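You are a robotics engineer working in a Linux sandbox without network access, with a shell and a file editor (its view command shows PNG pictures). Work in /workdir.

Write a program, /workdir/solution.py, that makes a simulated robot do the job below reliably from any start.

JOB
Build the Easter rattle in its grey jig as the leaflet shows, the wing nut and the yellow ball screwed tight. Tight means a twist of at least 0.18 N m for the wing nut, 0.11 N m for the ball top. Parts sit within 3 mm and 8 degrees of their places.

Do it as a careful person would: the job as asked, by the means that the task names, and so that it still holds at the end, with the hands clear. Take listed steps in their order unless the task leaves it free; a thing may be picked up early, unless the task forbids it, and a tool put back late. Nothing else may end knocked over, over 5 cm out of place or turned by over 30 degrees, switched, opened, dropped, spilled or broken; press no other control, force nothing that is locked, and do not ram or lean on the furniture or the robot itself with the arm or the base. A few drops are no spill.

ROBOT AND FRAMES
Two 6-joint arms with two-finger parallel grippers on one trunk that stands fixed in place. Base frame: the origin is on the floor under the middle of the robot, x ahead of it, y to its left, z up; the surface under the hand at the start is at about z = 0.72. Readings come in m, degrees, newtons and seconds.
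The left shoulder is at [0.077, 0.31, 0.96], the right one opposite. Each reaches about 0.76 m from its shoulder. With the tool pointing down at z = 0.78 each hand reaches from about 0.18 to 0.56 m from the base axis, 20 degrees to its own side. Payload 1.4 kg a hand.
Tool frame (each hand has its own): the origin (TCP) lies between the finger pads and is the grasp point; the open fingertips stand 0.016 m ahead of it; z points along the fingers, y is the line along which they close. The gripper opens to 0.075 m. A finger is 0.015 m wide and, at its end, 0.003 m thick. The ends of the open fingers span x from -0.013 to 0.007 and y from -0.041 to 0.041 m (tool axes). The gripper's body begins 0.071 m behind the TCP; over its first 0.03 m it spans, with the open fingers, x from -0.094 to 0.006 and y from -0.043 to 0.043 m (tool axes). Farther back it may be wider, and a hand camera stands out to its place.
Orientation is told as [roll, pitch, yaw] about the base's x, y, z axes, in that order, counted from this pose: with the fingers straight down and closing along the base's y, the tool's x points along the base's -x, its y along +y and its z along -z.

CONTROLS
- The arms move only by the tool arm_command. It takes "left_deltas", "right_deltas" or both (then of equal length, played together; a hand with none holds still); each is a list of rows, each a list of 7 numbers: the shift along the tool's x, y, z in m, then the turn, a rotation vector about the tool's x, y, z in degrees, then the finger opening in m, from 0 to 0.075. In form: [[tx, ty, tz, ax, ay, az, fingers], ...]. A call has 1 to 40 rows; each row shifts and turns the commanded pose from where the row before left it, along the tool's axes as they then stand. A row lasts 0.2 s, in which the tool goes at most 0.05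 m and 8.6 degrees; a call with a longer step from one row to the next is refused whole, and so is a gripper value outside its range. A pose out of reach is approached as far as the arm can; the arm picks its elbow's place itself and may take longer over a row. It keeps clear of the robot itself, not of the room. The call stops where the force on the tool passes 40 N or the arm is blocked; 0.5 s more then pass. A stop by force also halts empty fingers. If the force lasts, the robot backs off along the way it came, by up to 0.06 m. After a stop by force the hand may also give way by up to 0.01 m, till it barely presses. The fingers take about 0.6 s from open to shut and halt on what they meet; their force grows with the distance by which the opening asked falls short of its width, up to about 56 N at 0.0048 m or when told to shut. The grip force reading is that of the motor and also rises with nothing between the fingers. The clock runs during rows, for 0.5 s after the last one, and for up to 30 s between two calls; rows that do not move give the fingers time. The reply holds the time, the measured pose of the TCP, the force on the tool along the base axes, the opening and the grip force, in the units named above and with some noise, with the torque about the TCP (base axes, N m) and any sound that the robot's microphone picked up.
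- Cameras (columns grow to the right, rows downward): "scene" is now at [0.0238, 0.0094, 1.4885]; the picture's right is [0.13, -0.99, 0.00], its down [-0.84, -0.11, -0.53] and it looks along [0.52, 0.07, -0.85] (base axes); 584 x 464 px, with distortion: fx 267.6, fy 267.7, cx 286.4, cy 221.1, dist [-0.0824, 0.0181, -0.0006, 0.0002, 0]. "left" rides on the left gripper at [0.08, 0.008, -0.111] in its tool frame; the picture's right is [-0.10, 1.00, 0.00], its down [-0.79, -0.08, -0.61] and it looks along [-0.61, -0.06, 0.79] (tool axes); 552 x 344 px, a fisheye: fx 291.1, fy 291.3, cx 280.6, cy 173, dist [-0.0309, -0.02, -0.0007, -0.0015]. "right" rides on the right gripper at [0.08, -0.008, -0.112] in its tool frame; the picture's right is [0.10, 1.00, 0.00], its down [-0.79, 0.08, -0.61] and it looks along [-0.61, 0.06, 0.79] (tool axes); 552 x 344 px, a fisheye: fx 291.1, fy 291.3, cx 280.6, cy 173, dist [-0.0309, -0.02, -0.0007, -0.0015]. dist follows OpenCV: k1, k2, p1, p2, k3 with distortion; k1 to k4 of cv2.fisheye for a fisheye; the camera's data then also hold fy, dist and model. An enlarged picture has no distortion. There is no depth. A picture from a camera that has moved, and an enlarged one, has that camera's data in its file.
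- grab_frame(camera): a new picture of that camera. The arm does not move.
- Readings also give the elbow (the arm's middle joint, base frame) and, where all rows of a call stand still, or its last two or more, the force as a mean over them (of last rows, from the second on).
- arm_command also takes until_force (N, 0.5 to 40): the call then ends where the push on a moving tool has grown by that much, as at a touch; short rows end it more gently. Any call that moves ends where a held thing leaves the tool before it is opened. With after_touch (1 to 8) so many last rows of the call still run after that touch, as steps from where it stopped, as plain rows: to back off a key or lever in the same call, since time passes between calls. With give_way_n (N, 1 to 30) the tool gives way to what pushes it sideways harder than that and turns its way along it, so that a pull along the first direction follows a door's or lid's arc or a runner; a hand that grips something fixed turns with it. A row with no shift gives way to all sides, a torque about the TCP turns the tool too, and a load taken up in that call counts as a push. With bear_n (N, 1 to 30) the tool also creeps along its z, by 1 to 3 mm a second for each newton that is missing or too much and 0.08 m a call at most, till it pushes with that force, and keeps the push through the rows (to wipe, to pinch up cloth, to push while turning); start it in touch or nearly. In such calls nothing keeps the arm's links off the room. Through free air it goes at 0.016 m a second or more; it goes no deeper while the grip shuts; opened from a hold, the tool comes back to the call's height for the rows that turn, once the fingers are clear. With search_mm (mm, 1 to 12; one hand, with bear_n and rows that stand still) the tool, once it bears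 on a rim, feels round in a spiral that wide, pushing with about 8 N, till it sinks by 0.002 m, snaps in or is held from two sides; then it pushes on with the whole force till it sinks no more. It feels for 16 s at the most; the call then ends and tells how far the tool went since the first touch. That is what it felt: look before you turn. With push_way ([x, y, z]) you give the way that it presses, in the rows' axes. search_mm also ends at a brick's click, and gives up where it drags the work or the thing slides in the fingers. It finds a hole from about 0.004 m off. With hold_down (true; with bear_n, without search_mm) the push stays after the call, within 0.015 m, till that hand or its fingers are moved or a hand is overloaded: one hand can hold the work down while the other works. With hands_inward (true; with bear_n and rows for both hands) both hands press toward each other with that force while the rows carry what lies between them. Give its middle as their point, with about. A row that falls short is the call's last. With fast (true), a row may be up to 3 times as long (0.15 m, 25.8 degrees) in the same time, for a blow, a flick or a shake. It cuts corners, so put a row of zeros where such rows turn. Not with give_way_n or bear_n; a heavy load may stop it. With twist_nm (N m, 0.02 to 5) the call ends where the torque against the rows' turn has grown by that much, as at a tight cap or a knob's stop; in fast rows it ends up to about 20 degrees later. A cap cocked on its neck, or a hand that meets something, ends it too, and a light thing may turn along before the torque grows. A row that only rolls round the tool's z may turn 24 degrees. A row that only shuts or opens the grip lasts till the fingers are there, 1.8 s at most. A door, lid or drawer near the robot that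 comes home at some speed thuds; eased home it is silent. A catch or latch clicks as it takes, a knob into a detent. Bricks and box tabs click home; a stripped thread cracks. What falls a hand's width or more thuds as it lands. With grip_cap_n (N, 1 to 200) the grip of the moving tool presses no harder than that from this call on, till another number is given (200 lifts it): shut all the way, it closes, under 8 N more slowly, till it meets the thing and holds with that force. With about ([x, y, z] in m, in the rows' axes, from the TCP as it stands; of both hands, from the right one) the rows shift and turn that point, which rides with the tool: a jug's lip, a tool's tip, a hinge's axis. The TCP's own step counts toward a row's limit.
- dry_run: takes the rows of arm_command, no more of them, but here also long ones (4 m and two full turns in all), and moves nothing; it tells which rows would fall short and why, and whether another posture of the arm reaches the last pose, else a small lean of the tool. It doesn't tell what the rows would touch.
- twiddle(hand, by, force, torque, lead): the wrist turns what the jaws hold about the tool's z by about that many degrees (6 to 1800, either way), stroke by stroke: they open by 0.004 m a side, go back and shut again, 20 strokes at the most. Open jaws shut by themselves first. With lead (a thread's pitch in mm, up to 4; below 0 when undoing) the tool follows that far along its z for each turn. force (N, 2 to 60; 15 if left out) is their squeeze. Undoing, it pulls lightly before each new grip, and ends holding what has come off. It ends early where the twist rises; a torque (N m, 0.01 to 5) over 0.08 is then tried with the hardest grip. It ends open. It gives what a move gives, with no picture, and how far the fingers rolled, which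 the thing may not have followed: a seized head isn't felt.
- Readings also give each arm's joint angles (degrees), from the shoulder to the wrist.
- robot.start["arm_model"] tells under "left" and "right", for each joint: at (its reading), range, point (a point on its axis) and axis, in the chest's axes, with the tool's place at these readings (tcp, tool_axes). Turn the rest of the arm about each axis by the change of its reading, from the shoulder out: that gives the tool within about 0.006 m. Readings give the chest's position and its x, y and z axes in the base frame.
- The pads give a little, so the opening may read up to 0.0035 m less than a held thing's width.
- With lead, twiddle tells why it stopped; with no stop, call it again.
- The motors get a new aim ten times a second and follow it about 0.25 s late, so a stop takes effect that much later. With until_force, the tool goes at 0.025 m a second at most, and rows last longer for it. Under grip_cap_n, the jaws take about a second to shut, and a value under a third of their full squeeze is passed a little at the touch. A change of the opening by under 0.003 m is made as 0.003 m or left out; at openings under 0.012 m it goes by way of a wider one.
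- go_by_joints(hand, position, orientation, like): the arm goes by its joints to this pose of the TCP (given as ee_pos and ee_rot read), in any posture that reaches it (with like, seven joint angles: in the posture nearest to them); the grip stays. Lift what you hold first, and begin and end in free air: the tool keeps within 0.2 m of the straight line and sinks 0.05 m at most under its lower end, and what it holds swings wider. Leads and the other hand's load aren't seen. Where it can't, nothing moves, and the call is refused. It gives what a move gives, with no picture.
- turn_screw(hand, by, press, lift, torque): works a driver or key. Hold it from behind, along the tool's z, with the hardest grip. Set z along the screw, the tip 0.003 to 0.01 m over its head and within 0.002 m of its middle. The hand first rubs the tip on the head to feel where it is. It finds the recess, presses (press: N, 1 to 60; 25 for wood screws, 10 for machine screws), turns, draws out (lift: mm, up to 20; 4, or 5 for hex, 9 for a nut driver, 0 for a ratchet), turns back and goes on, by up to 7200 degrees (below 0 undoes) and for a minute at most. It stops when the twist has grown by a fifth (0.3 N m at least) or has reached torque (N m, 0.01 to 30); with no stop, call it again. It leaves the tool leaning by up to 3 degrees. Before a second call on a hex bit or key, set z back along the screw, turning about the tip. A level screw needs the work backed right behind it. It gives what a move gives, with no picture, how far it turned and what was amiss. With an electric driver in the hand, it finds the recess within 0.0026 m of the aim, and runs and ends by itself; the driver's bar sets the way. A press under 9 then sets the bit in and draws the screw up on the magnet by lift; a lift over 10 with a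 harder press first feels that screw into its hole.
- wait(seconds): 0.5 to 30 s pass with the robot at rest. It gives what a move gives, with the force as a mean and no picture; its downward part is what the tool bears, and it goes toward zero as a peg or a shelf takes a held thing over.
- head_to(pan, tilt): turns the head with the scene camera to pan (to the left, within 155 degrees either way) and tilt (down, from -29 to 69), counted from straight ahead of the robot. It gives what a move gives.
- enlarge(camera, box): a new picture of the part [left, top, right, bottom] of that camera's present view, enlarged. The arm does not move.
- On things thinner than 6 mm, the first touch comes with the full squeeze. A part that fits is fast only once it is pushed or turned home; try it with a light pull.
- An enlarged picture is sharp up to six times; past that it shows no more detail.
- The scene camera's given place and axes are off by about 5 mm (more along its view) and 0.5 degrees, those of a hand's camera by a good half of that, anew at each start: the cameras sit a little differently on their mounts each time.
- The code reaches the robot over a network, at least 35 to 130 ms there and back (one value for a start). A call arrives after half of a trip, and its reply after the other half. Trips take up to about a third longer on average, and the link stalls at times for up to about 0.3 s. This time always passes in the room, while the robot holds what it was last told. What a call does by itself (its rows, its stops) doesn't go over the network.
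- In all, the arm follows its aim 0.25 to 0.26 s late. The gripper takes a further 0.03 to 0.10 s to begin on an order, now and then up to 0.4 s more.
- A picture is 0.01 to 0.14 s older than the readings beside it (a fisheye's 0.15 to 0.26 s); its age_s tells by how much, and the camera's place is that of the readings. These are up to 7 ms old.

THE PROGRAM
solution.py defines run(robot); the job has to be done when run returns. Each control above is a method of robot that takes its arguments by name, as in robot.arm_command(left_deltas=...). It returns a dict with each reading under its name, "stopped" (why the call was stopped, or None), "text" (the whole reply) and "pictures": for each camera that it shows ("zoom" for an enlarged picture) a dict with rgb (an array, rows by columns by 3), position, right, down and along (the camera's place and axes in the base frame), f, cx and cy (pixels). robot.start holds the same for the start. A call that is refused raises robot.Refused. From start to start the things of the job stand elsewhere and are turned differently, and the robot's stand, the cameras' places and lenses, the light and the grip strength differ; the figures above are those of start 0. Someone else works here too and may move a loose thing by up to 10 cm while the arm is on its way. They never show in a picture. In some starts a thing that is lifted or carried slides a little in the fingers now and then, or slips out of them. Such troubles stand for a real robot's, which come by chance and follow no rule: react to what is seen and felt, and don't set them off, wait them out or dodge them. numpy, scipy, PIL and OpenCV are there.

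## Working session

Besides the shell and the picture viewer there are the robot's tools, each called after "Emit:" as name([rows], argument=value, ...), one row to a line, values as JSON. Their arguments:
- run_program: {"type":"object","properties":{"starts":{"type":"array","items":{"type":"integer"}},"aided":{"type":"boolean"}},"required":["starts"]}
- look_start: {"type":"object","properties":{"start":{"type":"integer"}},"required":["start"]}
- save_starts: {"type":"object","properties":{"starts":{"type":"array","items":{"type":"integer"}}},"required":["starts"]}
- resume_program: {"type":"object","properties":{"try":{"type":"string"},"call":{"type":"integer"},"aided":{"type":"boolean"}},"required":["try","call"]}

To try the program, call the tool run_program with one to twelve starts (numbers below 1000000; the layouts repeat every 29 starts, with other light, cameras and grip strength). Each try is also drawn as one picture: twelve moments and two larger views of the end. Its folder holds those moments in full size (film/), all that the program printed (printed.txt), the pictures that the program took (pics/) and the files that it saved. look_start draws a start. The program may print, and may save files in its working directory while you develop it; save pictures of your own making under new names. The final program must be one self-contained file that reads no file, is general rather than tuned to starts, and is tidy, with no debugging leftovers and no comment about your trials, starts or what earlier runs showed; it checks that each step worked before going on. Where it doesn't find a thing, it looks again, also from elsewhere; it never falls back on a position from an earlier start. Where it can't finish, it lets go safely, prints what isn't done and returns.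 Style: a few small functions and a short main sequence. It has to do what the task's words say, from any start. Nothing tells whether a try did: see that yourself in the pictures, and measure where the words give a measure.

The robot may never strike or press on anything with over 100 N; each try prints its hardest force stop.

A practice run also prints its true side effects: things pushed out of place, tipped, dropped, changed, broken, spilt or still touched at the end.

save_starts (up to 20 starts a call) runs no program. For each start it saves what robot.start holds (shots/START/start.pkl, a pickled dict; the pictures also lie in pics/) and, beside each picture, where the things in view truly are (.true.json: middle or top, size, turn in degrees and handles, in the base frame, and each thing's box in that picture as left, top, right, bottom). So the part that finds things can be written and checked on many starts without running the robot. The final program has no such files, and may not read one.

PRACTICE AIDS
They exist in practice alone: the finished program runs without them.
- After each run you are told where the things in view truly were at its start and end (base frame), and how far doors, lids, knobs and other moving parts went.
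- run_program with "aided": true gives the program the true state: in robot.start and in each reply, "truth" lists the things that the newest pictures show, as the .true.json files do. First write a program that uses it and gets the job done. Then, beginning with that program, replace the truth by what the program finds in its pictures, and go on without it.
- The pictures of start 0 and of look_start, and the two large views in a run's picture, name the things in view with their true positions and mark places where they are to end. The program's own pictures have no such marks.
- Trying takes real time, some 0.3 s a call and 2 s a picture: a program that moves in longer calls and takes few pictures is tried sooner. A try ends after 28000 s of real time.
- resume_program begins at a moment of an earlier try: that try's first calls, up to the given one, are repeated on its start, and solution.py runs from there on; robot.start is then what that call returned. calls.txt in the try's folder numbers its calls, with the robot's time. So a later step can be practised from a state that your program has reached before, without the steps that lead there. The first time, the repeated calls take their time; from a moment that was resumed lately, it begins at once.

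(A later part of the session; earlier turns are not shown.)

```bash
cd /workdir; ls runs | tail -20; cat dev/drops2.py; cat dev/wrap.py; df -h /workdir | tail -1
```

```text
030_start5
030_start6
030_start8
030_start9
031_start29
031_start30
031_start31
031_start32
031_start33
031_start34
031_start35
031_start36
031_start37
031_start38
031_start39
031_start42
032_start31
032_start35
032_start36
032_start37
"""drop parts from low, recover them as far as possible without the rattle"""
import wrap
from wrap import *
def drop(w,name,g,turn=0):
    f=w.fetching(name,w.ground(name)); s=min(f,key=lambda s:f[s].min()); arm=w.arms[s]
    if not np.isfinite(f[s].min()) or not w.pick(arm,name,f[s].argmin()): return
    w.tried[name].append(0)
    arm.go(up(g.uniform(0.01,0.04))@arm.tool)
    if turn:
        c=w.things[name].centre; T=max((up(.03)@c@pose(R=rx(a))@inv(c)@arm.tool for a in (turn,-turn)),key=lambda T:slack(s,T)); arm.go(up(.03)@arm.tool); arm.go(T)
    arm.set_jaws(0.075); arm.held=None; del w.things[name]
    arm.go(arm.above(arm.tool,arm.riders())); return True
def hook(w,x):
    g=np.random.default_rng(1); w.survey()
    for name,turn in (('reed',0),('nut',0),('plain',65)):
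        try:
            if name not in w.things or not drop(w,name,g,turn): continue
            for _ in range(4):
                if name not in w.things: w.survey(); w.scout(name)
                log('RESULT',name,name in w.things and (w.things[name].centre[:3,3]*1000,np.round(w.things[name].T[2,:3]*100)),TRUTH(name))
                if name not in w.things or w.things[name].T[2,2]>.9: break
                keep=dict(w.things); w.done=list(ORDER[:ORDER.index(name)]) if name!='nut' else []
                for k in w.done: w.things[k]=Body(SHAPES[k],w.seats(k)[0],name=k)
                legs,seat=w.plan(name); w.things=keep; w.done=[]
                log('LEGS',len(legs),seat)
                if not legs: break
                if len(legs)==1: w.move(name,legs,False); continue
                a=w.arms[legs[0][0]]; w.tried[name].append(legs[0][1])
                if w.pick(a,name,legs[0][1]):
                    w.hand_over(a,legs[0][2],legs[1][1]); w.watch(w.arms[legs[1][0]]); log('HANDED',w.things[name].centre[:3,3]*1000,TRUTH(name)); w.recover()
        except (Trouble,wrap.RB.Refused) as e:
            log('== TROUBLE',e)
            try: w.recover()
            except Trouble: pass
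"""dev wrapper: logging, overlays, checkpoints"""
import pickle,time,os,sys,traceback
import numpy as np,cv2
import rattle as r, dbg
from rattle import *
np.set_printoptions(precision=1,suppress=True,linewidth=220)
LOG=None
class Counted:
    def __init__(s,robot,n=0): s._r=robot; s.n=n; s.start=robot.start; s.Refused=robot.Refused; s.truth={}; s.t=0
    def __getattr__(s,k):
        f=getattr(s._r,k)
        def g(**a):
            s.n+=1; x=f(**a); s.t=x.get('time_s',s.t)
            for t in (x.get('truth') or []): s.truth[t['name']]=t
            s.last=x; return x
        return g
RB=None
def log(*a):
    global LOG
    if LOG is None: LOG=open('log.txt','a',buffering=1)
    print(f'[{RB.n} {RB.t:.0f}s]',*a,file=LOG)
def md(d): return np.r_[d[:3]*1000,np.degrees(d[3:])]
def trace(tag,*a): log(tag,*[md(x) if isinstance(x,np.ndarray) and x.shape==(6,) else round(x*1000,1) if isinstance(x,float) else x for x in a])
def trace2(tag,*a):
    trace(tag,*a)
    if 'TROUBLE' in tag: save(W,'trouble')
r.trace=trace2
TN=dict(nut='wing nut',ball='ball top',handle='rattle handle',plain='plain cheek',cog='cog wheel',block='slotted end block',reed='wooden reed',painted='painted cheek')
def TRUTH(n):
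    t=RB.truth.get(TN[n]); return f"true {t['centre']} {t['yaw']} {t['tilt']}" if t else ''
r.TRUTH=TRUTH
SC=[];DATA=[]
import atexit
def dump(): pickle.dump(DATA,open('data.pkl','wb'))
def NOTE(body,fits,best,seen):
    s,d,_=fits[best]
    if s: SC.append(f"{body.name}{'' if seen else '!'}{'*' if best else ''} {s:.2f}{f'({fits[0][0]:.2f})' if best else ''} {norm(d[:3])*1000:.1f}/{np.degrees(norm(d[3:])):.1f}")
r.NOTE=NOTE
_view=Arm.view
def view(self,points):
    v=_view(self,points); r._view=v
    os.makedirs('lk',exist_ok=True)
    with open(f'lk/{RB.n}.pkl','wb') as f: P(f).dump((W,self.side,cv2.imencode('.jpg',v.rgb,[1,96])[1].tobytes(),v.f,v.c))
    return v
Arm.view=view
_look=Workshop.measure
def look(self,v,names,bodies,handled):
    if not v.camera.arm: keep(0,v)
    SC.clear(); x=_look(self,v,names,bodies,handled)
    os.makedirs('ov',exist_ok=True)
    cv2.imwrite(f'ov/{RB.n:04d}.jpg',dbg.draw(v,[b for b in bodies if b.name]),[1,90])
    log('  look' if v.camera.arm else '  lookH',f'f{v.f:.0f}','; '.join(SC)); return x
def keep(side,v):
    os.makedirs('lk',exist_ok=True)
    with open(f'lk/{RB.n}.pkl','wb') as f: P(f).dump((W,side,cv2.imencode('.jpg',v.rgb,[1,96])[1].tobytes(),v.f,v.c))
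_hv=Workshop.head_view
def head_view(self,*a):
    v=_hv(self,*a); keep(0,v); return v
Workshop.head_view=head_view
Workshop.measure=look
_send=Arm.send
def send(self,aims,*a,**k):
    try: _send(self,aims,*a,**k)
    finally: logsend(self,aims)
def logsend(self,aims,k={}):
    n=self.name; R=self.reply; x=R['stopped'] or ' '.join(l[-110:] for l in R['text'].split('\n') if ': ' not in l[:28] and 'joints allow' not in l)
    lead=np.r_[(self.aim-self.read)[:3,3]*1000,np.degrees(rotvec(self.aim[:3,:3]@self.read[:3,:3].T))]
    log('  ',n[0],len(aims),'at',self.tool[:3,3]*1000,'lead',lead,'F',np.array(R[n+'_ft_force']),'M',np.array(R[n+'_wrist_torque'])*100,f"w{self.width*1000:.1f} g{R[n+'_grip_force']:.0f}",x or '',{k:v for k,v in k.items() if k!='rest'} or '',R.get('sound') or '')
    DATA.append((RB.n,self.side,self.aim,self.read,R[n+'_ft_force'],R[n+'_wrist_torque'],bool(self.held)))
Arm.send=send
for nm in ('scout','plan','pick','set_down','thread_on','screw','recover'):
    def mk(nm,f):
        def g(self,*a,**k):
            log('==',nm,*[x if isinstance(x,(str,int,np.integer)) else getattr(x,'name','') for x in a]); return f(self,*a,**k)
        return g
    if hasattr(Workshop,nm): setattr(Workshop,nm,mk(nm,getattr(Workshop,nm)))
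_lr=Workshop.look_round
def look_round(self,arm,*a):
    SC.clear(); x=_lr(self,arm,*a); v=r._view; os.makedirs('ov',exist_ok=True)
    cv2.imwrite(f'ov/{RB.n:04d}.jpg',dbg.draw(v,[*self.things.values(),arm.jaws]),[1,90])
    log('  round','; '.join(SC)); return x
Workshop.look_round=look_round
class P(pickle.Pickler):
    def persistent_id(s,o):
        if o is RB: return 'robot'
        if isinstance(o,np.ndarray) and o.dtype==np.uint8 and o.ndim==3: return o.shape
        if isinstance(o,Shape):
            for k,v in SHAPES.items():
                if v is o: return k
class U(pickle.Unpickler):
    def persistent_load(s,k): return RB if k=='robot' else np.zeros(k,np.uint8) if isinstance(k,tuple) else SHAPES[k]
def save(w,tag='',**extra):
    os.makedirs('ck',exist_ok=True)
    with open(f'ck/{RB.n}.pkl','wb') as f: P(f).dump((w,extra))
    log('CHECKPOINT',RB.n,tag)
def begin(robot,ck=None):
    global RB,W
    RB=Counted(robot,ck[1] if ck else 0)
    W,x=U(open(f'/workdir/runs/{ck[0]}/ck/{ck[1]}.pkl','rb')).load() if ck else (Workshop(RB),{})
    return W,x
r.SAVE=save

_sv=Workshop.survey
def survey(self):
    log('== survey'); SC.clear(); v=_sv(self); os.makedirs('ov',exist_ok=True)
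    cv2.imwrite(f'ov/{RB.n:04d}.jpg',dbg.draw(v,list(self.things.values())),[1,90])
    log('  look head','; '.join(SC),'missing',set(SHAPES)-set(self.things)); return v
Workshop.survey=survey
def main(robot,ck=None,most=8,steps=60,hook=None):
    w,x=begin(robot,ck); t0=time.time(); cls=r.Workshop
    def first(robot): r.Workshop=cls; return w
    r.MOST_MISHAPS,r.MOST_STEPS=most,steps
    try:
        if hook: hook(w,x)
        r.Workshop=first; r.run(RB)
    except Exception: log(traceback.format_exc()); print(traceback.format_exc()[-300:])
    print(f'real {time.time()-t0:.0f}s cpu {time.process_time():.0f}s'); dump()
/dev/vda        252G  7.2G   74G   9% /
```

```bash
cd /workdir; cat src/a_geometry.py
```

```text
"""Build the Easter rattle in its jig with two arms.

Every part has an edge model. The head camera finds the parts, the hand cameras
measure them and the arms' own errors, and a planner picks a grasp that reaches
both the part and its place, by way of the table where one grasp cannot.
"""
import contextlib
import functools
import itertools

import cv2
import numpy as np
from scipy.linalg import block_diag
from scipy.optimize import linprog
from scipy.spatial import cKDTree
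from scipy.spatial.transform import Rotation

TABLE = 0.72
inv, norm = np.linalg.inv, np.linalg.norm


class Trouble(Exception):
    """A step did not work."""


# ---------------------------------------------------------------- poses

def rot(v):
    return Rotation.from_rotvec(np.array(v, float)).as_matrix()


def rotvec(R):
    return Rotation.from_matrix(np.array(R)).as_rotvec()


def rx(degrees):
    return rot(np.multiply.outer(np.radians(degrees), [1, 0, 0]))


def ry(degrees):
    return rot(np.multiply.outer(np.radians(degrees), [0, 1, 0]))


def rz(degrees):
    return rot(np.multiply.outer(np.radians(degrees), [0, 0, 1]))


def pose(p=(0, 0, 0), R=np.eye(3)):
    T = np.zeros(np.broadcast_shapes(np.shape(p)[:-1], R.shape[:-2]) + (4, 4))
    T[..., :3, :3], T[..., :3, 3], T[..., 3, 3] = R, p, 1
    return T


def up(height):
    return pose([0, 0, height])


def apply(T, points):
    return np.asarray(points) @ T[:3, :3].T + T[:3, 3]


def lowest(T, shape):
    """The height of a shape's lowest point at each of the poses T."""
    return (T[..., 2, :3] @ shape.corners.T).min(-1) + T[..., 2, 3]


def yaw(T):
    return np.degrees(np.arctan2(T[1, 0], T[0, 0]))


def dot(a, b):
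    return (a * b).sum(-1)


def unit(v):
    return v / np.maximum(norm(v, axis=-1, keepdims=True), 1e-12)


def twist(T):
    return np.r_[T[:3, 3], rotvec(T[:3, :3])]


def untwist(d):
    return pose(d[:3], rot(d[3:]))


def adjoint(T):
    """Carries a small shift and turn from the frame T into the frame that T is given in."""
    R = T[:3, :3]
    return np.block([[R, np.cross(T[:3, 3], R.T).T], [np.zeros((3, 3)), R]])


def doubt(mm, degrees):
    """The covariance of a pose with these standard errors."""
    return np.diag(np.r_[np.broadcast_to(mm, 3) / 1000, np.radians(np.broadcast_to(degrees, 3))] ** 2)


# ---------------------------------------------------------------- shapes (drawn in mm)

SIDEWAYS = np.array([[0, 0, 1], [1, 0, 0], [0, 1, 0]], float)
FACING = rx(90)


def circle(r, x=0, y=0, n=24):
    a = np.arange(n) * 2 * np.pi / n
    return np.c_[x + r * np.cos(a), y + r * np.sin(a)]


def oblong(x0, x1, y0, y1, r=0):
    if not r:
        return np.array([[x1, y1], [x0, y1], [x0, y0], [x1, y0]], float)
    arcs = circle(r, n=16)[np.add.outer(4 * np.arange(4), np.arange(5)) % 16]
    return (oblong(x0 + r, x1 - r, y0 + r, y1 - r)[:, None] + arcs).reshape(-1, 2)


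def square(width, r=0):
    return oblong(-width / 2, width / 2, -width / 2, width / 2, r)


def loft(levels, hole=False, R=np.eye(3), rounding=0):
    """Edges, triangles and triangle signs of a body through (outline, height) levels."""
    a = np.array([np.c_[xy, np.full(len(xy), z)] for xy, z in levels]) @ R.T / 1000
    b = np.roll(a, -1, 1)
    sign = -1 if hole else 1
    side = sign * unit(np.cross(b[1:] - a[:-1], a[1:] - b[:-1]))
    cap = np.tile(R[:, 2], (1, a.shape[1], 1))
    faces = np.concatenate([-cap, side, cap])
    edges = np.concatenate([np.stack([a, b, faces[:-1], faces[1:], (faces[:-1] + faces[1:]) * rounding / 1000], 2),
                            np.stack([a[:-1], a[1:], np.roll(side, 1, 1), side, 0 * side], 2)])
    tris = [np.stack([a[:-1], b[:-1], b[1:], side], 2), np.stack([a[:-1], b[1:], a[1:], side], 2)]
    signs = [np.ones(2 * side[..., 0].size)]
    for k, normal in ((0, -cap[0]), (-1, cap[0])):
        mid = np.tile(a[k].mean(0), (a.shape[1], 1))
        tris.append(np.stack([mid, a[k], b[k], normal], 1))
        signs.append(sign * np.sign(np.cross(a[k] - mid, b[k] - mid) @ R[:, 2]))
    return edges.reshape(-1, 5, 3), np.concatenate([t.reshape(-1, 4, 3) for t in tris]), np.concatenate(signs)


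def prism(xy, z0, z1, **more):
    return loft([(xy, z0), (xy, z1)], **more)


def turned(profile, x=0, y=0, n=24):
    return loft([(circle(r, x, y, n), z) for r, z in profile])


def bore(r, x, y, depth):
    return prism(circle(r, x, y), 0, depth, hole=True)


def decal(xy, z):
    """A painted outline on an upward face."""
    edges = prism(xy, z - 1, z)[0][len(xy):2 * len(xy)]
    edges[:, 2] = 0
    return edges, np.zeros((0, 4, 3)), np.zeros(0)


class Shape:
    """Edges are (start, end, normal, normal, way from the axis of their rounding), triangles (three corners, normal)."""

    def __init__(self, *lofts, creases=True):
        self.edges, self.tris, self.signs = (np.concatenate(x) for x in zip(*lofts))
        self.sharp = creases & ((self.edges[:, 2] * self.edges[:, 3]).sum(1) < 0.8)
        self.corners = self.edges[:, 0]
        self.middle = (self.corners.min(0) + self.corners.max(0)) / 2
        self.size, self.length = norm(np.ptp(self.corners, axis=0)), np.ptp(self.corners[:, 0])

    def placed(self, T):
        """Edges, triangles and signs in another frame."""
        edges, tris = self.edges @ T[:3, :3].T, self.tris @ T[:3, :3].T
        edges[:, :2] += T[:3, 3]
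        tris[:, :3] += T[:3, 3]
        return edges, tris, self.signs

    @functools.lru_cache(None)
    def cloud(self, gap):
        """Points all over the surface, about a gap apart."""
        points = []
        for tri in self.tris[self.signs > 0, :3]:
            n = int(norm(tri - np.roll(tri, 1, 0), axis=1).max() / gap * 1.5) + 1
            i, j = np.triu_indices(n + 1)
            points.append(np.c_[i, j - i, n - j] @ tri / n)
        return thin(np.concatenate(points), gap)


def thin(points, gap):
    """One point of each cell of a grid; the outermost is kept."""
    points = points[np.argsort(-norm(points - points.mean(0), axis=1))]
    return points[np.unique(np.floor(points / gap) @ [1, 1e4, 1e8], return_index=True)[1]]


def part_shapes():
    pillar = [[28.85, 7.6], [28.85, 85.9], [20.6, 85.9], [20.6, 80.3]]
    rails = [[65, 0], [65, 14], [53.5, 14], [53.5, 5]]
    pillar, rails = (np.r_[half, np.multiply(half[::-1], [-1, 1])] for half in (pillar, rails))
    wing = [[6.7, 2.2], [14.9, 6.7], [16, 8.1], [16.6, 14.5], [16.1, 16.7], [13.4, 18], [10.2, 18], [8.5, 16.8], [5.1, 9]]
    tooth = np.array([[12.76, -2.5], [21.9, -1.92], [21.9, 1.92], [12.76, 2.5]])
    rim = oblong(120, 180, -20, 20, 3)
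    slotted = np.vstack([rim[:10], [[120, 2], [148.15, 2], [148.15, -2], [120, -2]], rim[10:]])
    cheek = prism(oblong(-20, 180, -20, 20, 6), 0, 8, rounding=0.45)
    return dict(
        jig=Shape(prism(oblong(-54.9, 206.4, -40, 40), 0, 7.6), prism(square(55.65), 7.6, 45.65),
                  prism(square(23.4), 7.6, 45.65, hole=True), prism(pillar, 136.4, 166.4, R=SIDEWAYS)),
        rack=Shape(prism(oblong(-110, 110, -45, 45), 0, 30)),
        rest=Shape(prism(rails, -75, 75, R=FACING)),
        handle=Shape(prism(square(22, 3.15), 0, 72, rounding=1), prism(circle(7.5), 72, 80.3),
                     loft([(square(10.05), 80.3), (square(10.05), 104.3), (square(8.1), 105.4)]),
                     turned([(4.5, 105.4), (4.5, 113.4), (3.45, 114.4)]), turned([(2.9, 114.4), (2.9, 124), (2, 125.5)])),
        plain=Shape(cheek, bore(8.15, 0, 0, 8), turned([(2.93, 8), (2.93, 52.8), (2, 54.1)], 166, 0, 16),
                    *[turned([(2.96, 8), (2.96, 21), (1.85, 22.2)], 134, y, 16) for y in (-11.6, 11.6)]),
        cog=Shape(prism(np.vstack([tooth @ R[:2, :2].T for R in rz(np.arange(22.5, 360, 45))]), 0, 24),
                  prism(square(10.5), 0, 24, hole=True)),
        block=Shape(prism(slotted, 0, 25.5, rounding=0.3), *[bore(3.65, x, y, 25.5) for x, y in ((134, 11.6), (134, -11.6), (166, 0))]),
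        reed=Shape(prism(oblong(-65, 65, -1.5, 1.5), 0, 24, rounding=0.15)),
        painted=Shape(cheek, bore(5.2, 0, 0, 8), bore(3.85, 166, 0, 8), *[decal(circle(4.6, x), 8) for x in (43.6, 87.6, 131.9)],
                      decal(oblong(-17.9, 177.9, -17.15, 17.15, 5.9), 8), decal(oblong(-16.7, 176.7, -15.85, 15.85, 4.55), 8)),
        nut=Shape(turned([(7.5, 0), (6, 9.1)]), bore(3.3, 0, 0, 9.1),
                  *[prism(wing, -1.65, 1.65, R=rz(a) @ FACING, rounding=0.3) for a in (0, 180)]),
        ball=Shape(turned([(11, 0), (15, 7), (14.85, 19.9), (8.4, 27.5)]), creases=False))


SHAPES = part_shapes()


@functools.lru_cache(None)
def fingers(width_mm):
    """Both fingers in the tool's frame: (z, far edge, thickness) from the palm to the tips."""
    levels = [(-61, -95.4, 25.5), (-54.7, -95.4, 24.5), (-49, -74, 23.5), (-38, -53.4, 19),
              (-20, -36.9, 11.4), (-10.1, -28.5, 7.5), (14.5, -6.2, 3.2), (16, -4.2, 2.9)]
    return Shape(*[loft([(oblong(far, 6.8 + (16 - z) / 250,
                                 *sorted(side * (width_mm / 2 + np.array([(10 - z) / 21.4, thick])))), z)
                         for z, far, thick in levels]) for side in (-1, 1)], creases=False)


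PALM = Shape(prism(oblong(-90, 7, -45, 45), -88, -61), turned([(30, -205), (30, -88)], -44, n=12),
             prism(oblong(-20, 80, -12, 12), -122, -110), prism(oblong(-17, 8, -20, 20), -161, -136, R=ry(-37.7)))
FOREARM_SHAPE = Shape(prism(square(70), 0, 290))


@functools.lru_cache(None)
def hand_points(width_mm):
    """Points on the hand, and for each the class of clearance it needs: least at the fingertips."""
    jaws = fingers(width_mm).cloud(0.003)
    groups = [jaws[jaws[:, 2] > -0.005], thin(jaws[(jaws[:, 2] <= -0.005) & (jaws[:, 2] > -0.04)], 0.006),
              thin(np.r_[jaws[jaws[:, 2] <= -0.04], PALM.cloud(0.006)], 0.012)]
    return np.concatenate(groups), np.repeat([0, 1, 2], [len(g) for g in groups])


# ---------------------------------------------------------------- kinematics (radians)

SIDES = dict(left=1, right=-1)
DOWN = np.diag([-1., 1., -1.])
LIMITS = np.radians([[-140, -80, 27, -82, 8, -112], [165, 110, 165, 82, 172, 112]])
WRIST = np.array([-0.044, 0, -0.1663, 1])  # in the tool's frame
UPPER_ARM, FOREARM, ELBOW_BEND = 0.264, np.hypot(0.245, 0.06), np.arctan2(0.06, 0.245)


def joints(side, T):
    """Joint angles for tool poses; out of reach, the arm points at them with its elbow nearly straight."""
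    x, z = T[..., :3, 0], T[..., :3, 2]
    wrist = T[..., :3, :] @ WRIST - [0.06, 0.3 * side, 0.96]
    out = unit(wrist * [1, 1, 0])
    across = np.cross([0, 0, 1], out)
    fifth = unit(np.cross(z, across))
    link = np.cross(across, fifth)
    r, h = dot(wrist - 0.074 * link, out) - 0.02, (wrist - 0.074 * link)[..., 2]
    elbow = np.arccos(((r * r + h * h - UPPER_ARM ** 2 - FOREARM ** 2) / (2 * UPPER_ARM * FOREARM)).clip(-1, 0.99))
    q2 = np.arctan2(r, h) - np.arctan2(FOREARM * np.sin(elbow), UPPER_ARM + FOREARM * np.cos(elbow))
    q3 = elbow + ELBOW_BEND
    return np.stack([-side * np.arctan2(out[..., 1], out[..., 0]), q2, q3,
                     np.arctan2(-fifth[..., 2], dot(fifth, out)) - q2 - q3 + np.pi,
                     np.pi / 2 + side * np.arctan2(dot(z, across), dot(z, link)),
                     side * np.arctan2(dot(x, np.cross(z, fifth)), -dot(x, fifth))], -1)


def chain(side, q):
    """The tool's pose, and a point and the axis of each joint."""
    points = np.array([[.06, 0, -.04], [.08, 0, 0], [.08, 0, .264], [.325, 0, .324], [.325, 0, .25], [.325, 0, .25]])
    points = points + [0, 0.3 * side, 0.96]
    axes = np.array([[0, 0, -side], [0, 1, 0], [0, 1, 0], [0, 1, 0], [side, 0, 0], [0, 0, side]], float)
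    T = np.eye(4)
    for k, R in enumerate(rot(axes * (q - np.radians([0, 0, 90, 90, 90, 0]))[:, None])):
        step = pose(points[k] - R @ points[k], R)
        points[k], axes[k], T = apply(T, points[k]), T[:3, :3] @ axes[k], T @ step
    return T @ pose([0.281, 0.3 * side, 1.0437], DOWN), points, axes


def slack(side, T):
    """How many degrees tool poses keep from the nearest joint limit; below zero they are out of reach."""
    q = joints(side, T)
    return np.degrees(np.minimum(q - LIMITS[0], LIMITS[1] - q).min(-1))
```

```bash
cd /workdir; cat src/b_vision.py
```

```text
# ---------------------------------------------------------------- measuring in pictures

RANDOM = np.random.default_rng(0)
LEAST_MATCH = dict(handle=0.33, plain=0.45, painted=0.52)  # of a thing's edges, for it to count as seen; else 0.4


class Body:
    """A rigid thing or a camera with its believed pose: in the room, or riding on an arm's tool."""

    def __init__(self, shape, local, arm=None, name=''):
        self.shape, self.local, self.arm, self.name = shape, local, arm, name
        self.middle = pose(shape.middle) if shape else np.eye(4)

    @property
    def T(self):
        return self.arm.tool @ self.local if self.arm else self.local

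    @property
    def centre(self):
        return self.T @ self.middle

    def correct(self, d):
        self.local = self.local @ self.middle @ untwist(d) @ inv(self.middle)

    def moved(self, d):
        twin = Body(self.shape, self.T, name=self.name)
        twin.middle = self.middle
        twin.correct(d)
        return twin

    def motion(self):
        return adjoint(self.centre)


class Belief:
    """A Kalman filter over the errors of all poses and of the arms' readings."""

    def __init__(self):
        self.P, self.rows = np.zeros((0, 0)), {}

    def enrol(self, member, cov):
        self.rows[member] = slice(len(self.P), len(self.P) + len(cov))
        self.P = block_diag(self.P, cov)

    def loosen(self, member, cov):
        self.P[self.rows[member], self.rows[member]] += cov

    def motion(self, body):
        """How the errors move a body in the room."""
        A = np.zeros((6, len(self.P)))
        for member in (body, getattr(body, 'arm', None)):
            if member in self.rows:
                A[:, self.rows[member]] = member.motion()
        return A

    def place(self, body, T, cov, arm, like):
        """Put a body at T, in the room or on an arm. It shares the error of the body `like`, plus cov."""
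        if body not in self.rows:
            self.enrol(body, cov)
        A, k = self.motion(like) - self.motion(arm), self.rows[body]
        body.arm, body.local = arm, inv(arm.tool) @ T if arm else T
        A = adjoint(inv(body.centre)) @ A
        shared = A @ self.P
        self.P[k], self.P[:, k] = shared, shared.T
        self.P[k, k] = shared @ A.T + cov

    def measure(self, view, body, others, drifts=(0,), fixed=()):
        """Learn from a body's edges in a picture. Tells whether the body was seen; None if it is hidden.

        The body may have moved by the first covariance in drifts, or by a later one if that fits clearly better.
        The edges of bodies fixed to it help to find it.
        """
        A = adjoint(inv(body.centre)) @ (self.motion(body) - self.motion(view.camera))
        S = A @ self.P @ A.T + (doubt(0.8, 0.5) if fixed else doubt(0.12, 0.12))
        whole = body.moved(np.zeros(6))
        if fixed:
            whole.shape = Shape(*[b.shape.placed(inv(body.T) @ b.T) for b in (body, *fixed)])
        others = [b for b in others if b not in (body, *fixed)]
        if len(outline(view, whole, others)[0]) < 20:
            return None
        fits = [locate(view, whole, S + drifts[0], others)]
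        fits += [locate(view, whole, S + drift, others) for drift in drifts[1:] if fits[0][0] < 0.75]
        best = np.argmax([fit[0] - 0.1 * k for k, fit in enumerate(fits)])
        score, d, information = fits[best]
        seen = score > LEAST_MATCH.get(body.name, 0.4) + 0.08 * best
        NOTE(body, fits, best, seen)
        if body in self.rows:
            self.loosen(body, drifts[best if seen else 0])
        if not seen:
            return False
        W = inv(S + drifts[best])
        gain = self.P @ A.T
        step = gain @ W @ d
        self.P = self.P - gain @ (W - W @ inv(W + information) @ W) @ gain.T
        self.P = (self.P + self.P.T) / 2
        for member, k in self.rows.items():
            member.correct(step[k])
        return True


def gradients(rgb, blur):
    image = rgb.astype(np.float32)
    grey = image.mean(2, keepdims=True)
    gain = np.float32(140 / np.percentile(grey[::4, ::4], 75).clip(70, 200))
    image = cv2.GaussianBlur(2 * image - grey, (0, 0), blur) * gain
    return [cv2.Sobel(image, cv2.CV_32F, *order, ksize=3, scale=1 / 8) for order in ((1, 0), (0, 1))]


def shrunk(image, k):
    return cv2.resize(image, None, fx=1 / k, fy=1 / k, interpolation=cv2.INTER_AREA)


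class View:
    """Enlarged pictures of one camera, stitched into one."""

    def __init__(self, pictures, camera):
        self.camera, self.f, self.maps = camera, np.mean([p['f'] for p in pictures]), {}
        corners = np.array([(np.array([(0, 0), p['rgb'].shape[1::-1]]) - (p['cx'], p['cy'])) * self.f / p['f']
                            for p in pictures])
        self.c = -corners.min((0, 1))
        self.size = np.round(corners.max((0, 1)) + self.c).astype(int)
        self.rgb = np.zeros((*self.size[::-1], 3), np.uint8)
        for p, (corner, _) in zip(pictures, corners):
            cv2.warpAffine(p['rgb'], np.c_[np.eye(2) * self.f / p['f'], corner + self.c], tuple(self.size), self.rgb,
                           cv2.INTER_CUBIC, cv2.BORDER_TRANSPARENT)
        self.grad = gradients(self.rgb, 1.0)

    def pixels(self, X):
        P = apply(inv(self.camera.T), X)
        return self.f * P[..., :2] / np.maximum(P[..., 2:], 1e-3) + self.c

    def on_level(self, pixel, z):
        T = self.camera.T
        ray = T[:3, :3] @ np.r_[(pixel - self.c) / self.f, 1]
        return T[:3, 3] + ray * (z - T[2, 3]) / ray[2]

    def edge_maps(self, k):
        """How clearly an edge of each of eight directions shows in the picture shrunk k times."""
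        if k not in self.maps:
            gx, gy = gradients(shrunk(self.rgb, k), 0.6)
            s = np.array([norm(gx * np.cos(a) + gy * np.sin(a), axis=2) for a in np.arange(8) * np.pi / 8])
            s = np.maximum(s - 1.5 * np.roll(s, 4, 0), 0)
            self.maps[k] = np.float32(s / (s + 8))
        return self.maps[k]


def hidden(eye, X, bodies):
    """Which of the points X the bodies hide from the eye."""
    out = np.zeros(len(X), bool)
    for body in bodies:
        shape, back = body.shape, inv(body.T)
        origin = apply(back, eye)
        rays = apply(back, X) - origin
        far = norm(rays, axis=1)
        near = np.flatnonzero(~out & (norm(np.cross(rays, shape.middle - origin), axis=1) < far * shape.size / 2))
        if len(near):
            tris = shape.tris[:, :3] - origin
            depth = (tris[:, 0] * shape.tris[:, 3]).sum(1)
            front = depth < 0
            tris, rays = tris[front], np.float32(rays[near] * (1 - 0.0006 / far[near, None]))
            walls = unit(np.sign(np.linalg.det(tris))[:, None, None] * np.cross(tris, np.roll(tris, -1, 1)))
            hit = rays @ np.float32(shape.tris[front, 3].T) < np.float32(depth[front])
            for k in range(3):
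                hit &= rays @ np.float32(walls[:, k].T) > 0
            out[near] = hit @ np.float32(shape.signs[front]) > 0.5
    return out


def outline(view, body, others, gap=5.0):
    """Points on a body's visible edges: their places, and their pixels and normals in the picture."""
    eye, (start, end, first, second, corner) = view.camera.T[:3, 3], body.shape.edges.swapaxes(0, 1)
    sight = apply(inv(body.T), eye) - start
    one, two = dot(sight, first)[:, None], dot(sight, second)[:, None]
    rim = (one > 0) != (two > 0)
    rounded = dot(corner, first)[:, None] * unit(np.where(rim, abs(two) * first + abs(one) * second, corner)) - corner
    ends = apply(body.T, np.stack([start + rounded, end + rounded], 1)[rim[:, 0] | body.shape.sharp & (one[:, 0] > 0)])
    depth = apply(inv(view.camera.T), ends)[..., 2].clip(0.03)
    length = norm(np.cross(ends[:, 1] - ends[:, 0], unit(ends.mean(1) - eye)), axis=1) * view.f / depth.mean(1)
    total = np.r_[0, np.cumsum(length)]
    at = np.arange(gap / 2, total[-1], gap)
    k = np.searchsorted(total, at) - 1
    along, share = ends[k, 1] - ends[k, 0], (at - total[k]) / length[k]
    X = ends[k, 0] + along * (share / (share + (1 - share) * depth[k, 1] / depth[k, 0]))[:, None]
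    uv = view.pixels(X)
    keep = np.flatnonzero(((uv > 5) & (uv < view.size - 6)).all(1))
    keep = keep[~hidden(eye, X[keep], [body, *others])]
    return X[keep], uv[keep], unit(view.pixels(X[keep] + along[keep] / 100) - uv[keep]) @ [[0, 1], [-1, 0]]


def edge_offsets(view, uv, normal, reach):
    """Offsets along the normals at which the picture shows edges, and how clear these are."""
    steps = np.arange(-reach, reach + 1, dtype=np.float32)
    gx = gy = 0
    for aside in (-1.5, 0, 1.5):
        at = np.float32((uv + aside * normal[:, ::-1] * [1, -1])[:, None] + steps[:, None] * normal[:, None])
        gx, gy = (s + cv2.remap(g, at, None, cv2.INTER_LINEAR) / 3 for s, g in zip((gx, gy), view.grad))
    nx, ny = normal[:, 0, None, None], normal[:, 1, None, None]
    across, along = norm(gx * nx + gy * ny, axis=2), norm(gx * ny - gy * nx, axis=2)
    a, b, c = across[:, :-2], across[:, 1:-1], across[:, 2:]
    clear = np.maximum(b - 2 * along[:, 1:-1] - 1, 0) * ((b > a) & (b >= c))
    return steps[1:-1] + (0.5 * (a - c) / np.minimum(a - 2 * b + c, -1e-6)).clip(-0.5, 0.5), clear / (clear + 5)


def leverage(view, body, X, normal):
    """Pixels that each edge point goes along its normal for a shift and turn of the body."""
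    P = apply(inv(view.camera.T), X)
    g = np.c_[normal, -(normal * P[:, :2]).sum(1) / P[:, 2]] * view.f / P[:, 2:]
    g = g @ view.camera.T[:3, :3].T @ body.T[:3, :3]
    return np.c_[g, np.cross(apply(inv(body.centre), X), g)]


def slide(view, body, others, reach, k):
    """Slide a body's outline over the picture shrunk k times: the best score and its shift in pixels."""
    X, uv, normal = outline(view, body, others, 3.0 * k)
    r = int(reach / k) + 1
    score = np.zeros((2 * r + 1, 2 * r + 1), np.float32)
    directions = np.round(np.arctan2(normal[:, 1], normal[:, 0]) * 8 / np.pi).astype(int) % 8
    for b, (u, v) in zip(directions, np.round((uv + 0.5) / k - 0.5).astype(int)):
        patch = view.edge_maps(k)[b, max(v - r, 0):v + r + 1, max(u - r, 0):u + r + 1]
        top, left = max(r - v, 0), max(r - u, 0)
        score[top:top + patch.shape[0], left:left + patch.shape[1]] += patch
    v, u = np.unravel_index(score.argmax(), score.shape)
    return score.max() / (len(X) + 5), k * np.array([u - r, v - r])


def align(view, body, S, others, d, blurs):
    """Refine the body's displacement d: how well its edges of all directions match, d, and the information gained."""
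    W = inv(S)
    for blur in blurs:
        moved = body.moved(d)
        X, uv, normal = outline(view, moved, others)
        if len(X) < 12:
            return 0.0, d, 0 * W
        J, step = leverage(view, moved, X, normal), np.zeros(6)
        at, clear = edge_offsets(view, uv, normal, int(2.5 * blur) + 2)
        for _ in range(5):
            near = np.exp(-0.5 * ((at - (J @ step)[:, None]) / blur) ** 2)
            p = clear * near / ((clear * near).sum(1, keepdims=True) + 0.15) / (2 * blur ** 2)
            information = J.T @ (J * p.sum(1)[:, None])
            step = np.linalg.solve(information + W, J.T @ (p * at).sum(1) - W @ d)
        d = d + step
    match = (np.minimum(2 * clear, 1) * near).max(1)
    found, expected = (np.linalg.det(normal.T * m @ normal + 3 * np.mean(m) * np.eye(2)) for m in (match, 1))
    return np.sqrt(found / expected) - 0.003 * d @ W @ d, d, information


def locate(view, body, S, others):
    """Find a body that is off its believed pose by the covariance S, from several first guesses."""
    X, uv, normal = outline(view, body, others)
    if len(X) < 12:
        return 0.0, np.zeros(6), np.zeros((6, 6))
    J = leverage(view, body, X, normal)
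    spread = np.sqrt(np.percentile((J @ S * J).sum(1), 90))
    guesses = [(np.zeros(6), (3, 2, 1.5, 1.2))]
    if spread > 2:
        k, slid = int(np.clip(np.sqrt(spread), 2, 6)), []
        pull = np.linalg.solve(J.T @ J + inv(S), J.T @ normal)
        for d in [np.zeros(6), *RANDOM.multivariate_normal(np.zeros(6), S, int(min(2 * spread, 30)))]:
            score, shift = slide(view, body.moved(d), others, 3.5 * spread, k)
            slid.append((score, d + pull @ shift))
        guesses += [(d, (1.5 * k, k, 2, 1.5, 1.2, 1.2)) for _, d in sorted(slid, key=lambda s: -s[0])[:3]]
    return max((align(view, body, S, others, *guess) for guess in guesses), key=lambda fit: fit[0])


# ---------------------------------------------------------------- finding things on the table

COLOURS = dict(  # hue, saturation and value, the table being white
    jig=((170, .05, .2), (270, .45, .95)), rack=((14, .3, .12), (30, .8, .65)), rest=((14, .35, .08), (30, 1, .5)),
    handle=((25, .33, .25), (39, .8, 1.2)), plain=((28, .33, .55), (42, .68, 1.3)), cog=((12, .5, .08), (32, 1, .95)),
    block=((95, .3, .08), (155, 1, .8)), reed=((29, .19, .35), (54, .8, 1.35)), painted=((-15, .6, .4), (12, 1, 1.4)),
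    nut=((32, .45, .2), (50, 1, 1.1)), ball=((36, .65, .55), (54, 1, 1.4)))
UPRIGHT = np.eye(3)
ATTITUDES = dict(  # the ways in which a thing may lie, the usual one first
    handle=rx([90, 0]), plain=rx([0, 180, 110, -110]), cog=rx([0, 90]), block=[*rx([0, 90]), *ry([90, -90])], reed=rx([90, 0]),
    painted=rx([0, 180, 90, -90]), nut=[*FACING @ rz([0, 20, -20]), *rx([0, 120, 180])], ball=rx([0, 90, 130, 180, 60]))


def resting(shape, R, xy, z=TABLE):
    """The pose of a thing turned by R that rests at height z with its middle over xy."""
    return pose(np.r_[xy[:2] - R[:2] @ shape.middle, z - (shape.corners @ R[2]).min()], R)


def level_doubt(T, mm, degrees):
    """The covariance, in the frame T, of errors given along the room's axes."""
    turn = block_diag(T[:3, :3], T[:3, :3])
    return turn.T @ doubt(mm, degrees) @ turn


def silhouette(view, body, k):
    """A body's silhouette in the picture shrunk k times, and where its corner lies."""
    tris = (view.pixels(apply(body.T, body.shape.tris[body.shape.signs > 0, :3])) + 0.5) / k - 0.5
    tris = tris.clip(-view.size, 2 * view.size)
    corner = np.floor(tris.min((0, 1))).astype(int) - 4
    tris = np.int32(np.round((tris - corner) * 16))
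    mask = np.zeros(tris.max((0, 1))[::-1] // 16 + 6, np.uint8)
    for tri in tris:
        cv2.fillConvexPoly(mask, tri, 1, cv2.LINE_8, 4)
    return mask, corner


def coloured(view, name, area, known):
    """The pixels over an area of the table that have a thing's colour and show no known thing."""
    free = cv2.fillConvexPoly(np.zeros(view.size[::-1], np.uint8), cv2.convexHull(np.int32(view.pixels(area))), 1)
    white = np.median(view.rgb[::4, ::4][free[::4, ::4] > 0], axis=0)
    hsv = cv2.cvtColor(cv2.GaussianBlur(view.rgb, (0, 0), 0.8) / np.float32(white), cv2.COLOR_RGB2HSV)
    hsv[..., 0] = (hsv[..., 0] + 60) % 360 - 60
    like = lambda name: cv2.inRange(hsv, *np.array(COLOURS[name], float))
    for body in known:
        mask, corner = silhouette(view, body, 1)
        mask = cv2.warpAffine(mask, np.c_[np.eye(2), corner], tuple(view.size))
        free &= 1 - cv2.dilate(mask & like(body.name) if body.shape.size > 0.15 else mask, np.ones((3, 3)))
    return np.float32(free & like(name))


def stencil(view, body, k):
    """Weights for a mask that should fill a body's silhouette and end at its rim; and where their corner lies."""
    inside, corner = silhouette(view, body, k)
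    rim = cv2.dilate(inside, np.ones((7, 7))) - inside
    return np.float32(inside / inside.sum() - 0.7 * rim / rim.sum()), corner


def coverage(view, body, mask):
    weights, corner = stencil(view, body, 1)
    return (weights * cv2.warpAffine(mask, np.c_[np.eye(2), -corner], weights.shape[::-1])).sum()


def candidates(view, name, turns, z, mask):
    """Poses at which a thing's silhouette covers the mask, the best first."""
    shape = SHAPES[name]
    size = 0.85 * shape.size * view.f / (view.camera.T[2, 3] - z)
    k = 2 if size < 150 else 4
    mask, size = shrunk(mask, k), int(size / k)
    dense, padded, r = cv2.GaussianBlur(mask, (0, 0), size / 6), np.pad(mask, 2 * size), size // 3
    found, peak = [], dense.max()
    for _ in range(4):
        v, u = np.unravel_index(dense.argmax(), dense.shape)
        if dense[v, u] <= 0.15 * peak:
            break
        cv2.circle(dense, (int(u), int(v)), int(0.6 * size), 0, -1)
        for R in turns:
            body = Body(shape, resting(shape, R, view.on_level(k * np.array([u, v]), z + shape.middle[2]), z), name=name)
            if np.ptp(view.pixels(apply(body.T, shape.corners)), axis=0).max() > 1.6 * k * size:
                continue
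            weights, corner = stencil(view, body, k)
            (left, top), (rows, columns) = (corner + 2 * size - r).clip(0), np.add(weights.shape, 2 * r)
            score = cv2.matchTemplate(padded[top:top + rows, left:left + columns], weights, cv2.TM_CCORR)
            shift = k * (np.array(np.unravel_index(score.argmax(), score.shape)[::-1]) - r)
            middle = body.centre[:3, 3]
            body.local[:3, 3] += view.on_level(view.pixels(middle) + shift, middle[2]) - middle
            found.append((score.max(), body.T))
    return [T for _, T in sorted(found, key=lambda f: -f[0])]
```

```bash
cd /workdir/runs/032_start36; grep -n "==\|RESULT\|LEGS\|look head\|round" log.txt | cut -c1-330 | head -40
```

```text
1:[0 0s] == survey
18:[16 14s]   look head jig 0.79 5.5/0.3; jig 0.80 0.2/0.1; painted 0.78 0.2/0.2; block 0.89 0.1/0.0; ball 0.93 0.1/0.1; rack 0.88 1.6/0.3; plain 0.70 0.3/0.2; rest 0.64 0.3/0.2; cog 0.75 0.0/0.0; handle 0.65 0.1/0.2; reed 0.76 0.2/0.3; nut 0.69 0.0/0.4; plain 0.71 0.4/0.1 missing set()
19:[16 14s] == pick right reed 951
23:[20 48s]   round fingers 0.58 5.6/0.2; handle 0.47 11.2/1.2; rack 0.92 2.8/1.7; jig 0.77 3.5/0.4; reed 0.96 0.1/1.0; rest! 0.10 0.5/0.1; block! 0.08 0.8/0.1; painted! 0.05 4.3/0.5
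38:[34 64s] == survey
43:[45 72s]   look head jig 0.79 0.1/0.1; painted 0.78 0.1/0.1; block 0.86 0.1/0.1; ball 0.93 0.0/0.2; rack 0.90 0.5/0.2; plain 0.74 0.2/0.2; rest 0.65 0.1/0.1; cog 0.71 0.1/0.1; handle 0.60 0.6/0.4; nut 0.69 0.0/0.1; reed 0.92 0.1/0.4 missing set()
44:[45 72s] == scout reed
45:[45 72s] RESULT reed (array([ 385.9, -200.5,  752.8]), array([ -0., 100.,   1.])) true [0.392, -0.2, 0.751] -117.0 90
46:[45 72s] == plan reed
47:[45 72s] LEGS 2 True
48:[45 72s] == pick right reed 1234
53:[50 87s]   round fingers 0.59 0.2/0.2; jig! 0.17 4.0/0.7; jig! 0.17 5.9/0.9; reed 0.94 6.1/0.6; rack 0.99 0.6/0.1; handle! 0.27 2.1/0.8
54:[50 87s] RESULT reed (array([ 386.1, -200.4,  753. ]), array([ -1., 100.,   1.])) true [0.392, -0.2, 0.751] -117.0 90
55:[50 87s] == plan reed
56:[50 87s] LEGS 2 True
57:[50 87s] == pick right reed 1236
62:[55 96s]   round fingers 0.60 0.1/0.1; jig! 0.15 2.7/0.3; jig! 0.16 3.2/0.4; reed 0.99 2.3/0.2; rack 0.94 1.1/0.2; handle 0.48 1.2/2.2
63:[55 96s] RESULT reed (array([ 386.3, -200.9,  752.9]), array([ -1., 100.,   1.])) true [0.392, -0.2, 0.751] -117.0 90
64:[55 96s] == plan reed
65:[55 96s] LEGS 2 True
66:[55 96s] == pick right reed 1233
71:[60 106s]   round fingers 0.58 0.1/0.1; jig! 0.24 2.8/0.7; jig! 0.25 3.6/1.1; reed 0.98 1.6/0.2; rack 0.90 1.2/0.5; handle! 0.23 1.8/0.6
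72:[60 106s] RESULT reed (array([ 386.4, -201. ,  753. ]), array([ -1., 100.,   0.])) true [0.392, -0.2, 0.751] -117.0 90
73:[60 106s] == plan reed
74:[60 106s] LEGS 2 True
75:[60 106s] == pick right reed 1234
80:[65 114s]   round fingers 0.58 0.1/0.1; jig! 0.19 1.2/0.3; jig! 0.19 3.4/0.3; reed 0.99 1.3/0.1; rack 0.88 0.9/0.1; handle! 0.20 2.4/1.1
81:[65 114s] == pick left nut 15
88:[72 132s]   round fingers 0.61 2.5/0.2; jig 0.59 13.3/2.2; nut 0.71 2.2/0.5; block 0.79 0.5/0.1
101:[84 147s] == survey
106:[95 154s]   look head jig 0.79 0.0/0.1; painted 0.78 0.0/0.1; block 0.86 0.2/0.1; ball 0.92 0.0/0.2; rack 0.92 0.3/0.1; plain 0.74 0.1/0.0; rest 0.65 0.0/0.0; cog 0.71 0.0/0.0; handle 0.61 0.6/1.3; reed 0.74 0.5/0.6; nut 0.70 0.1/0.5 missing set()
107:[95 154s] == scout nut
108:[95 154s] RESULT nut (array([332.8, 213.3, 726.4]), array([-32.,  95.,   1.])) true [0.34, 0.213, 0.727] 46.0 90
109:[95 154s] == plan nut
110:[95 154s] LEGS 1 False
111:[95 154s] == pick left nut 1589
115:[99 166s]   round fingers 0.60 0.3/0.1; painted 0.85 3.4/0.7; block 0.73 1.0/1.0; jig! 0.00 0.1/0.0; jig! 0.02 13.5/2.0; cog 0.42 4.5/0.7; nut 0.73 2.3/0.6
125:[107 176s] == set_down left 
129:[111 186s]   round fingers 0.54 0.1/0.2; nut! 0.31 1.7/1.8; jig 0.79 3.5/0.4; cog 0.54 0.6/0.3
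137:[118 192s] == scout nut 
```

```bash
cd /workdir/dev; cat t9.py; echo ------; cat t10.py; echo ------; cat t16.py; echo -----; cat t33.py; cat ed.py
```

```text
import time,pickle,sys
from rattle import *
import rattle as r, data, dbg
from mont import mont
np.set_printoptions(precision=3,suppress=True,linewidth=200)
class Fake:
    def __init__(s,n): s.start=pickle.load(open(f'/workdir/shots/{n}/start.pkl','rb')); s.S=data.shots(n)
def world(n):
    rb=Fake(n); w=Workshop(rb); w.park=lambda:None; w.head_view=lambda *a:View(rb.S[1:4],w.head); w.head.local=camera_pose(rb.S[1])
    w.scores={}
    def tr(tag,name,*a):
        if tag=='search': w.scores[name]=(round(a[0]*10,2),*([np.round(a[1],1)] if name in ('nut','ball','cog','block','handle','reed') and a[0] and abs(a[1][2 if name!='nut' else 1])<0.99 else []))
    r.trace=tr; v=w.survey(); return w,v
if __name__=='__main__':
  ims=[];out={}
  for n in data.LAY:
    t0=time.time(); w,v=world(n); tr=data.truth(n); print(n,f'{time.time()-t0:.1f}s',' '.join(k+':'+' '.join(map(str,x)) for k,x in w.scores.items()))
    ks=[k for k in tr if k in w.things]; E=np.array([w.things[k].centre[:3,3]-tr[k]['centre'] for k in ks])*1000; E-=np.median(E,0)*[1,1,0]
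    print('   ',' '.join(f"{k}{e.round().astype(int)}y{(np.degrees(np.arctan2(*w.things[k].T[1::-1,0]))-tr[k]['yaw']+180)%360-180:.0f}" for k,e in zip(ks,E) if k=='plain' or abs(e).max()>2.5),'tilt',round(np.degrees(np.arccos(w.things['plain'].T[2,2]))) if 'plain' in w.things else None,tr['plain']['tilt'],'missing',set(SHAPES)-set(w.things))
    ims.append(dbg.draw(v,list(w.things.values()))); out[n]={k:b.T for k,b in w.things.items()}
  pickle.dump(out,open('/tmp/found2.pkl','wb')); mont(ims,'/tmp/a.png',2,0.55)
------
import time,pickle,sys
from rattle import *
import rattle as r, data
from t9 import Fake
np.set_printoptions(precision=2,suppress=True,linewidth=200)
F=pickle.load(open('/tmp/found2.pkl','rb'))
def world(n):
    rb=Fake(n); w=Workshop(rb)
    for k,T in F[n].items(): w.put(k,T,1,1)
    tr=data.truth(n)
    if 'nut' not in w.things: w.put('nut',data.true_pose('nut',tr['nut']),1,1)
    b=w.things['plain']; b.local[:3,3]+=np.array(tr['plain']['centre'])-b.centre[:3,3]
    return w
def desc(side,T):
    return f"lean {np.degrees(np.arccos(-T[2,2])):.0f} xz {T[2,0]:.1f} sl {slack(side,T):.0f}"
def play(w,verbose=True):
    hops=0
    for _ in range(20):
        if len(w.done)==8: return hops
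        t0=time.time(); nxt=ORDER[len(w.done)]
        for name in [*w.hemmed_in(),nxt]:
            p=w.plan(name)
            if p[0]: break
        if not p[0]: print('  ',name,'TROUBLE'); w.put(name,w.seats(name)[0],1,1); w.done.append(name); hops+=100; continue
        legs,seat=p; s_,k,T=legs[0]; arm=w.arms[s_]
        if len(legs)>1: print('   HANDOVER',name)
        G=grasps(name)[0][k]; P=w.things[name].T
        worst=min(slack(arm.side,P@G),slack(arm.side,T@G))
        if verbose and (not seat or worst<6 or verbose>1 or name in ('reed','nut')): print(f'   {name:8s}{arm.name:6s}',(apply(G,PAD)*1000).round(0),grasps(name)[1][k],'| pick',desc(arm.side,P@G),'| put',desc(arm.side,T@G),'SEAT' if seat else (inv(w.things['jig'].T)@T)[:2,3],'' if name==nxt else 'EARLY',f'{time.time()-t0:.1f}s')
        w.put(name,legs[-1][2],1,1)
        if seat: w.done.append(name)
        else: hops+=1
    print('   LOOP',nxt); return 1000
if __name__=='__main__':
  for n in (map(int,sys.argv[1:]) if len(sys.argv)>1 else data.LAY):
    w=world(n); print('layout',n,w.things['jig'].T[:2,3]); play(w)
------
"""random layouts for the planner"""
from t10 import *
def rand_world(seed):
    g=np.random.default_rng(seed); n=g.choice([1,2,3,4,5,6,7,8,9,10,12,13]); w=world(n); J0=w.things['jig'].T.copy()
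    J=pose([g.choice([.515,.515,.515,.565]),g.uniform(.07,.22),TABLE],rz(-90)) if n!=13 else J0
    for k in ('cog','block','nut','ball'): del w.things[k]
    for k,b in list(w.things.items()): w.put(k,J@inv(J0)@b.T,1,1)
    pts=lambda b: apply(b.T,thin(b.shape.cloud(.002),.004))[:,:2]
    for k in ('cog','block','nut','ball'):
        while True:
            T=resting(SHAPES[k],rz(g.uniform(0,360))@(FACING if k=='nut' else np.eye(3)),apply(J,[g.uniform(-.19,.35),g.uniform(-.19,.12),0]))
            c=pts(Body(SHAPES[k],T))
            if norm(c[:,None]-np.concatenate([pts(b) for b in w.things.values()])[None],axis=2).min()>0.016: break
        w.put(k,T,1,1)
    return w
if __name__=='__main__':
    import t11
    print({k:(len(grasps(k)[0]),np.unique(grasps(k)[1])) for k in ORDER})
    H=[]
    for seed in range(int(sys.argv[1]),int(sys.argv[2])):
        w=rand_world(seed); P={k:((inv(w.things['jig'].T)@b.centre)[:2,3]*1000).round() for k,b in w.things.items()}
        h=play(w,False); H.append(h)
        if h>=100: print('seed',seed,w.things['jig'].T[:2,3],{k:P[k] for k in ('plain','cog','block','nut','ball')})
    print(H)
-----
"""plans for dropped parts"""
from dd import *
from t10 import desc
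import time
from multiprocessing import Pool
def one(c):
    run,n,name=c
    w,v=head(run,n); t=truth(run,n,name); TR=pickle.load(open(f'/workdir/runs/{run}/lk/{n}.truth','rb'))
    if t['centre'][2]<.5 or t['tilt'] in (0,180) and name in('cog','block','ball','painted'): return ''
    off=lambda k: (w.things[k].centre[:3,3]-TR[TN[k]]['centre'])*1000
    for k in ORDER:
        if k in w.things and (norm(off(k))>15 or k=='reed' and abs(TR[TN[k]]['tilt']-np.degrees(np.arccos(w.things[k].T[2,2])))>30): del w.things[k]
    w.tried[name]=[0]
    if not w.search(v,name,apply(w.things['jig'].T,WORK_AREA)) or norm(off(name))>20: return ''
    for k in ORDER[:ORDER.index(name)]: w.put(k,w.seats(k)[0],1,1); w.done.append(k)
    s=f"{name} {run[9:]} {t['tilt']}:"; C=[]; ch=cheapest
    r.cheapest=lambda o:(C.append([round(x[0],1) for x in o[1:5]]),ch(o))[1]
    for _ in range(4):
        t0=time.time(); legs,seat=w.plan(name)
        if not legs: return s+' NONE'
        s+=f" {'H' if len(legs)>1 else 'D' if seat else 'S'}{min(C[-1])}"
        if not seat: s+=f"({grasps(name)[2][legs[0][1]]:.0f},{np.degrees(np.arccos(legs[0][2][2,2].clip(-1,1))):.0f})"
        if len(legs)>1: s+=f" {time.time()-t0:.0f}s "+' / '.join(desc(l[0],legs[0][2]@grasps(name)[0][l[1]]) for l in legs)
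        w.put(name,legs[-1][2],1,1)
        if seat: break
    return s
if __name__=='__main__':
    print('\n'.join(x for x in Pool(2).map(one,cases(names=sys.argv[1:] or ORDER)) if x))
def sub(f,a,b):
    f='/workdir/src/'+[x for x in ('a_geometry','b_vision','c_plan','d_arm','e_task') if x[0]==f][0]+'.py' if len(f)==1 else f
    s=open(f).read(); assert s.count(a)==1,(f,s.count(a),a); open(f,'w').write(s.replace(a,b))
```

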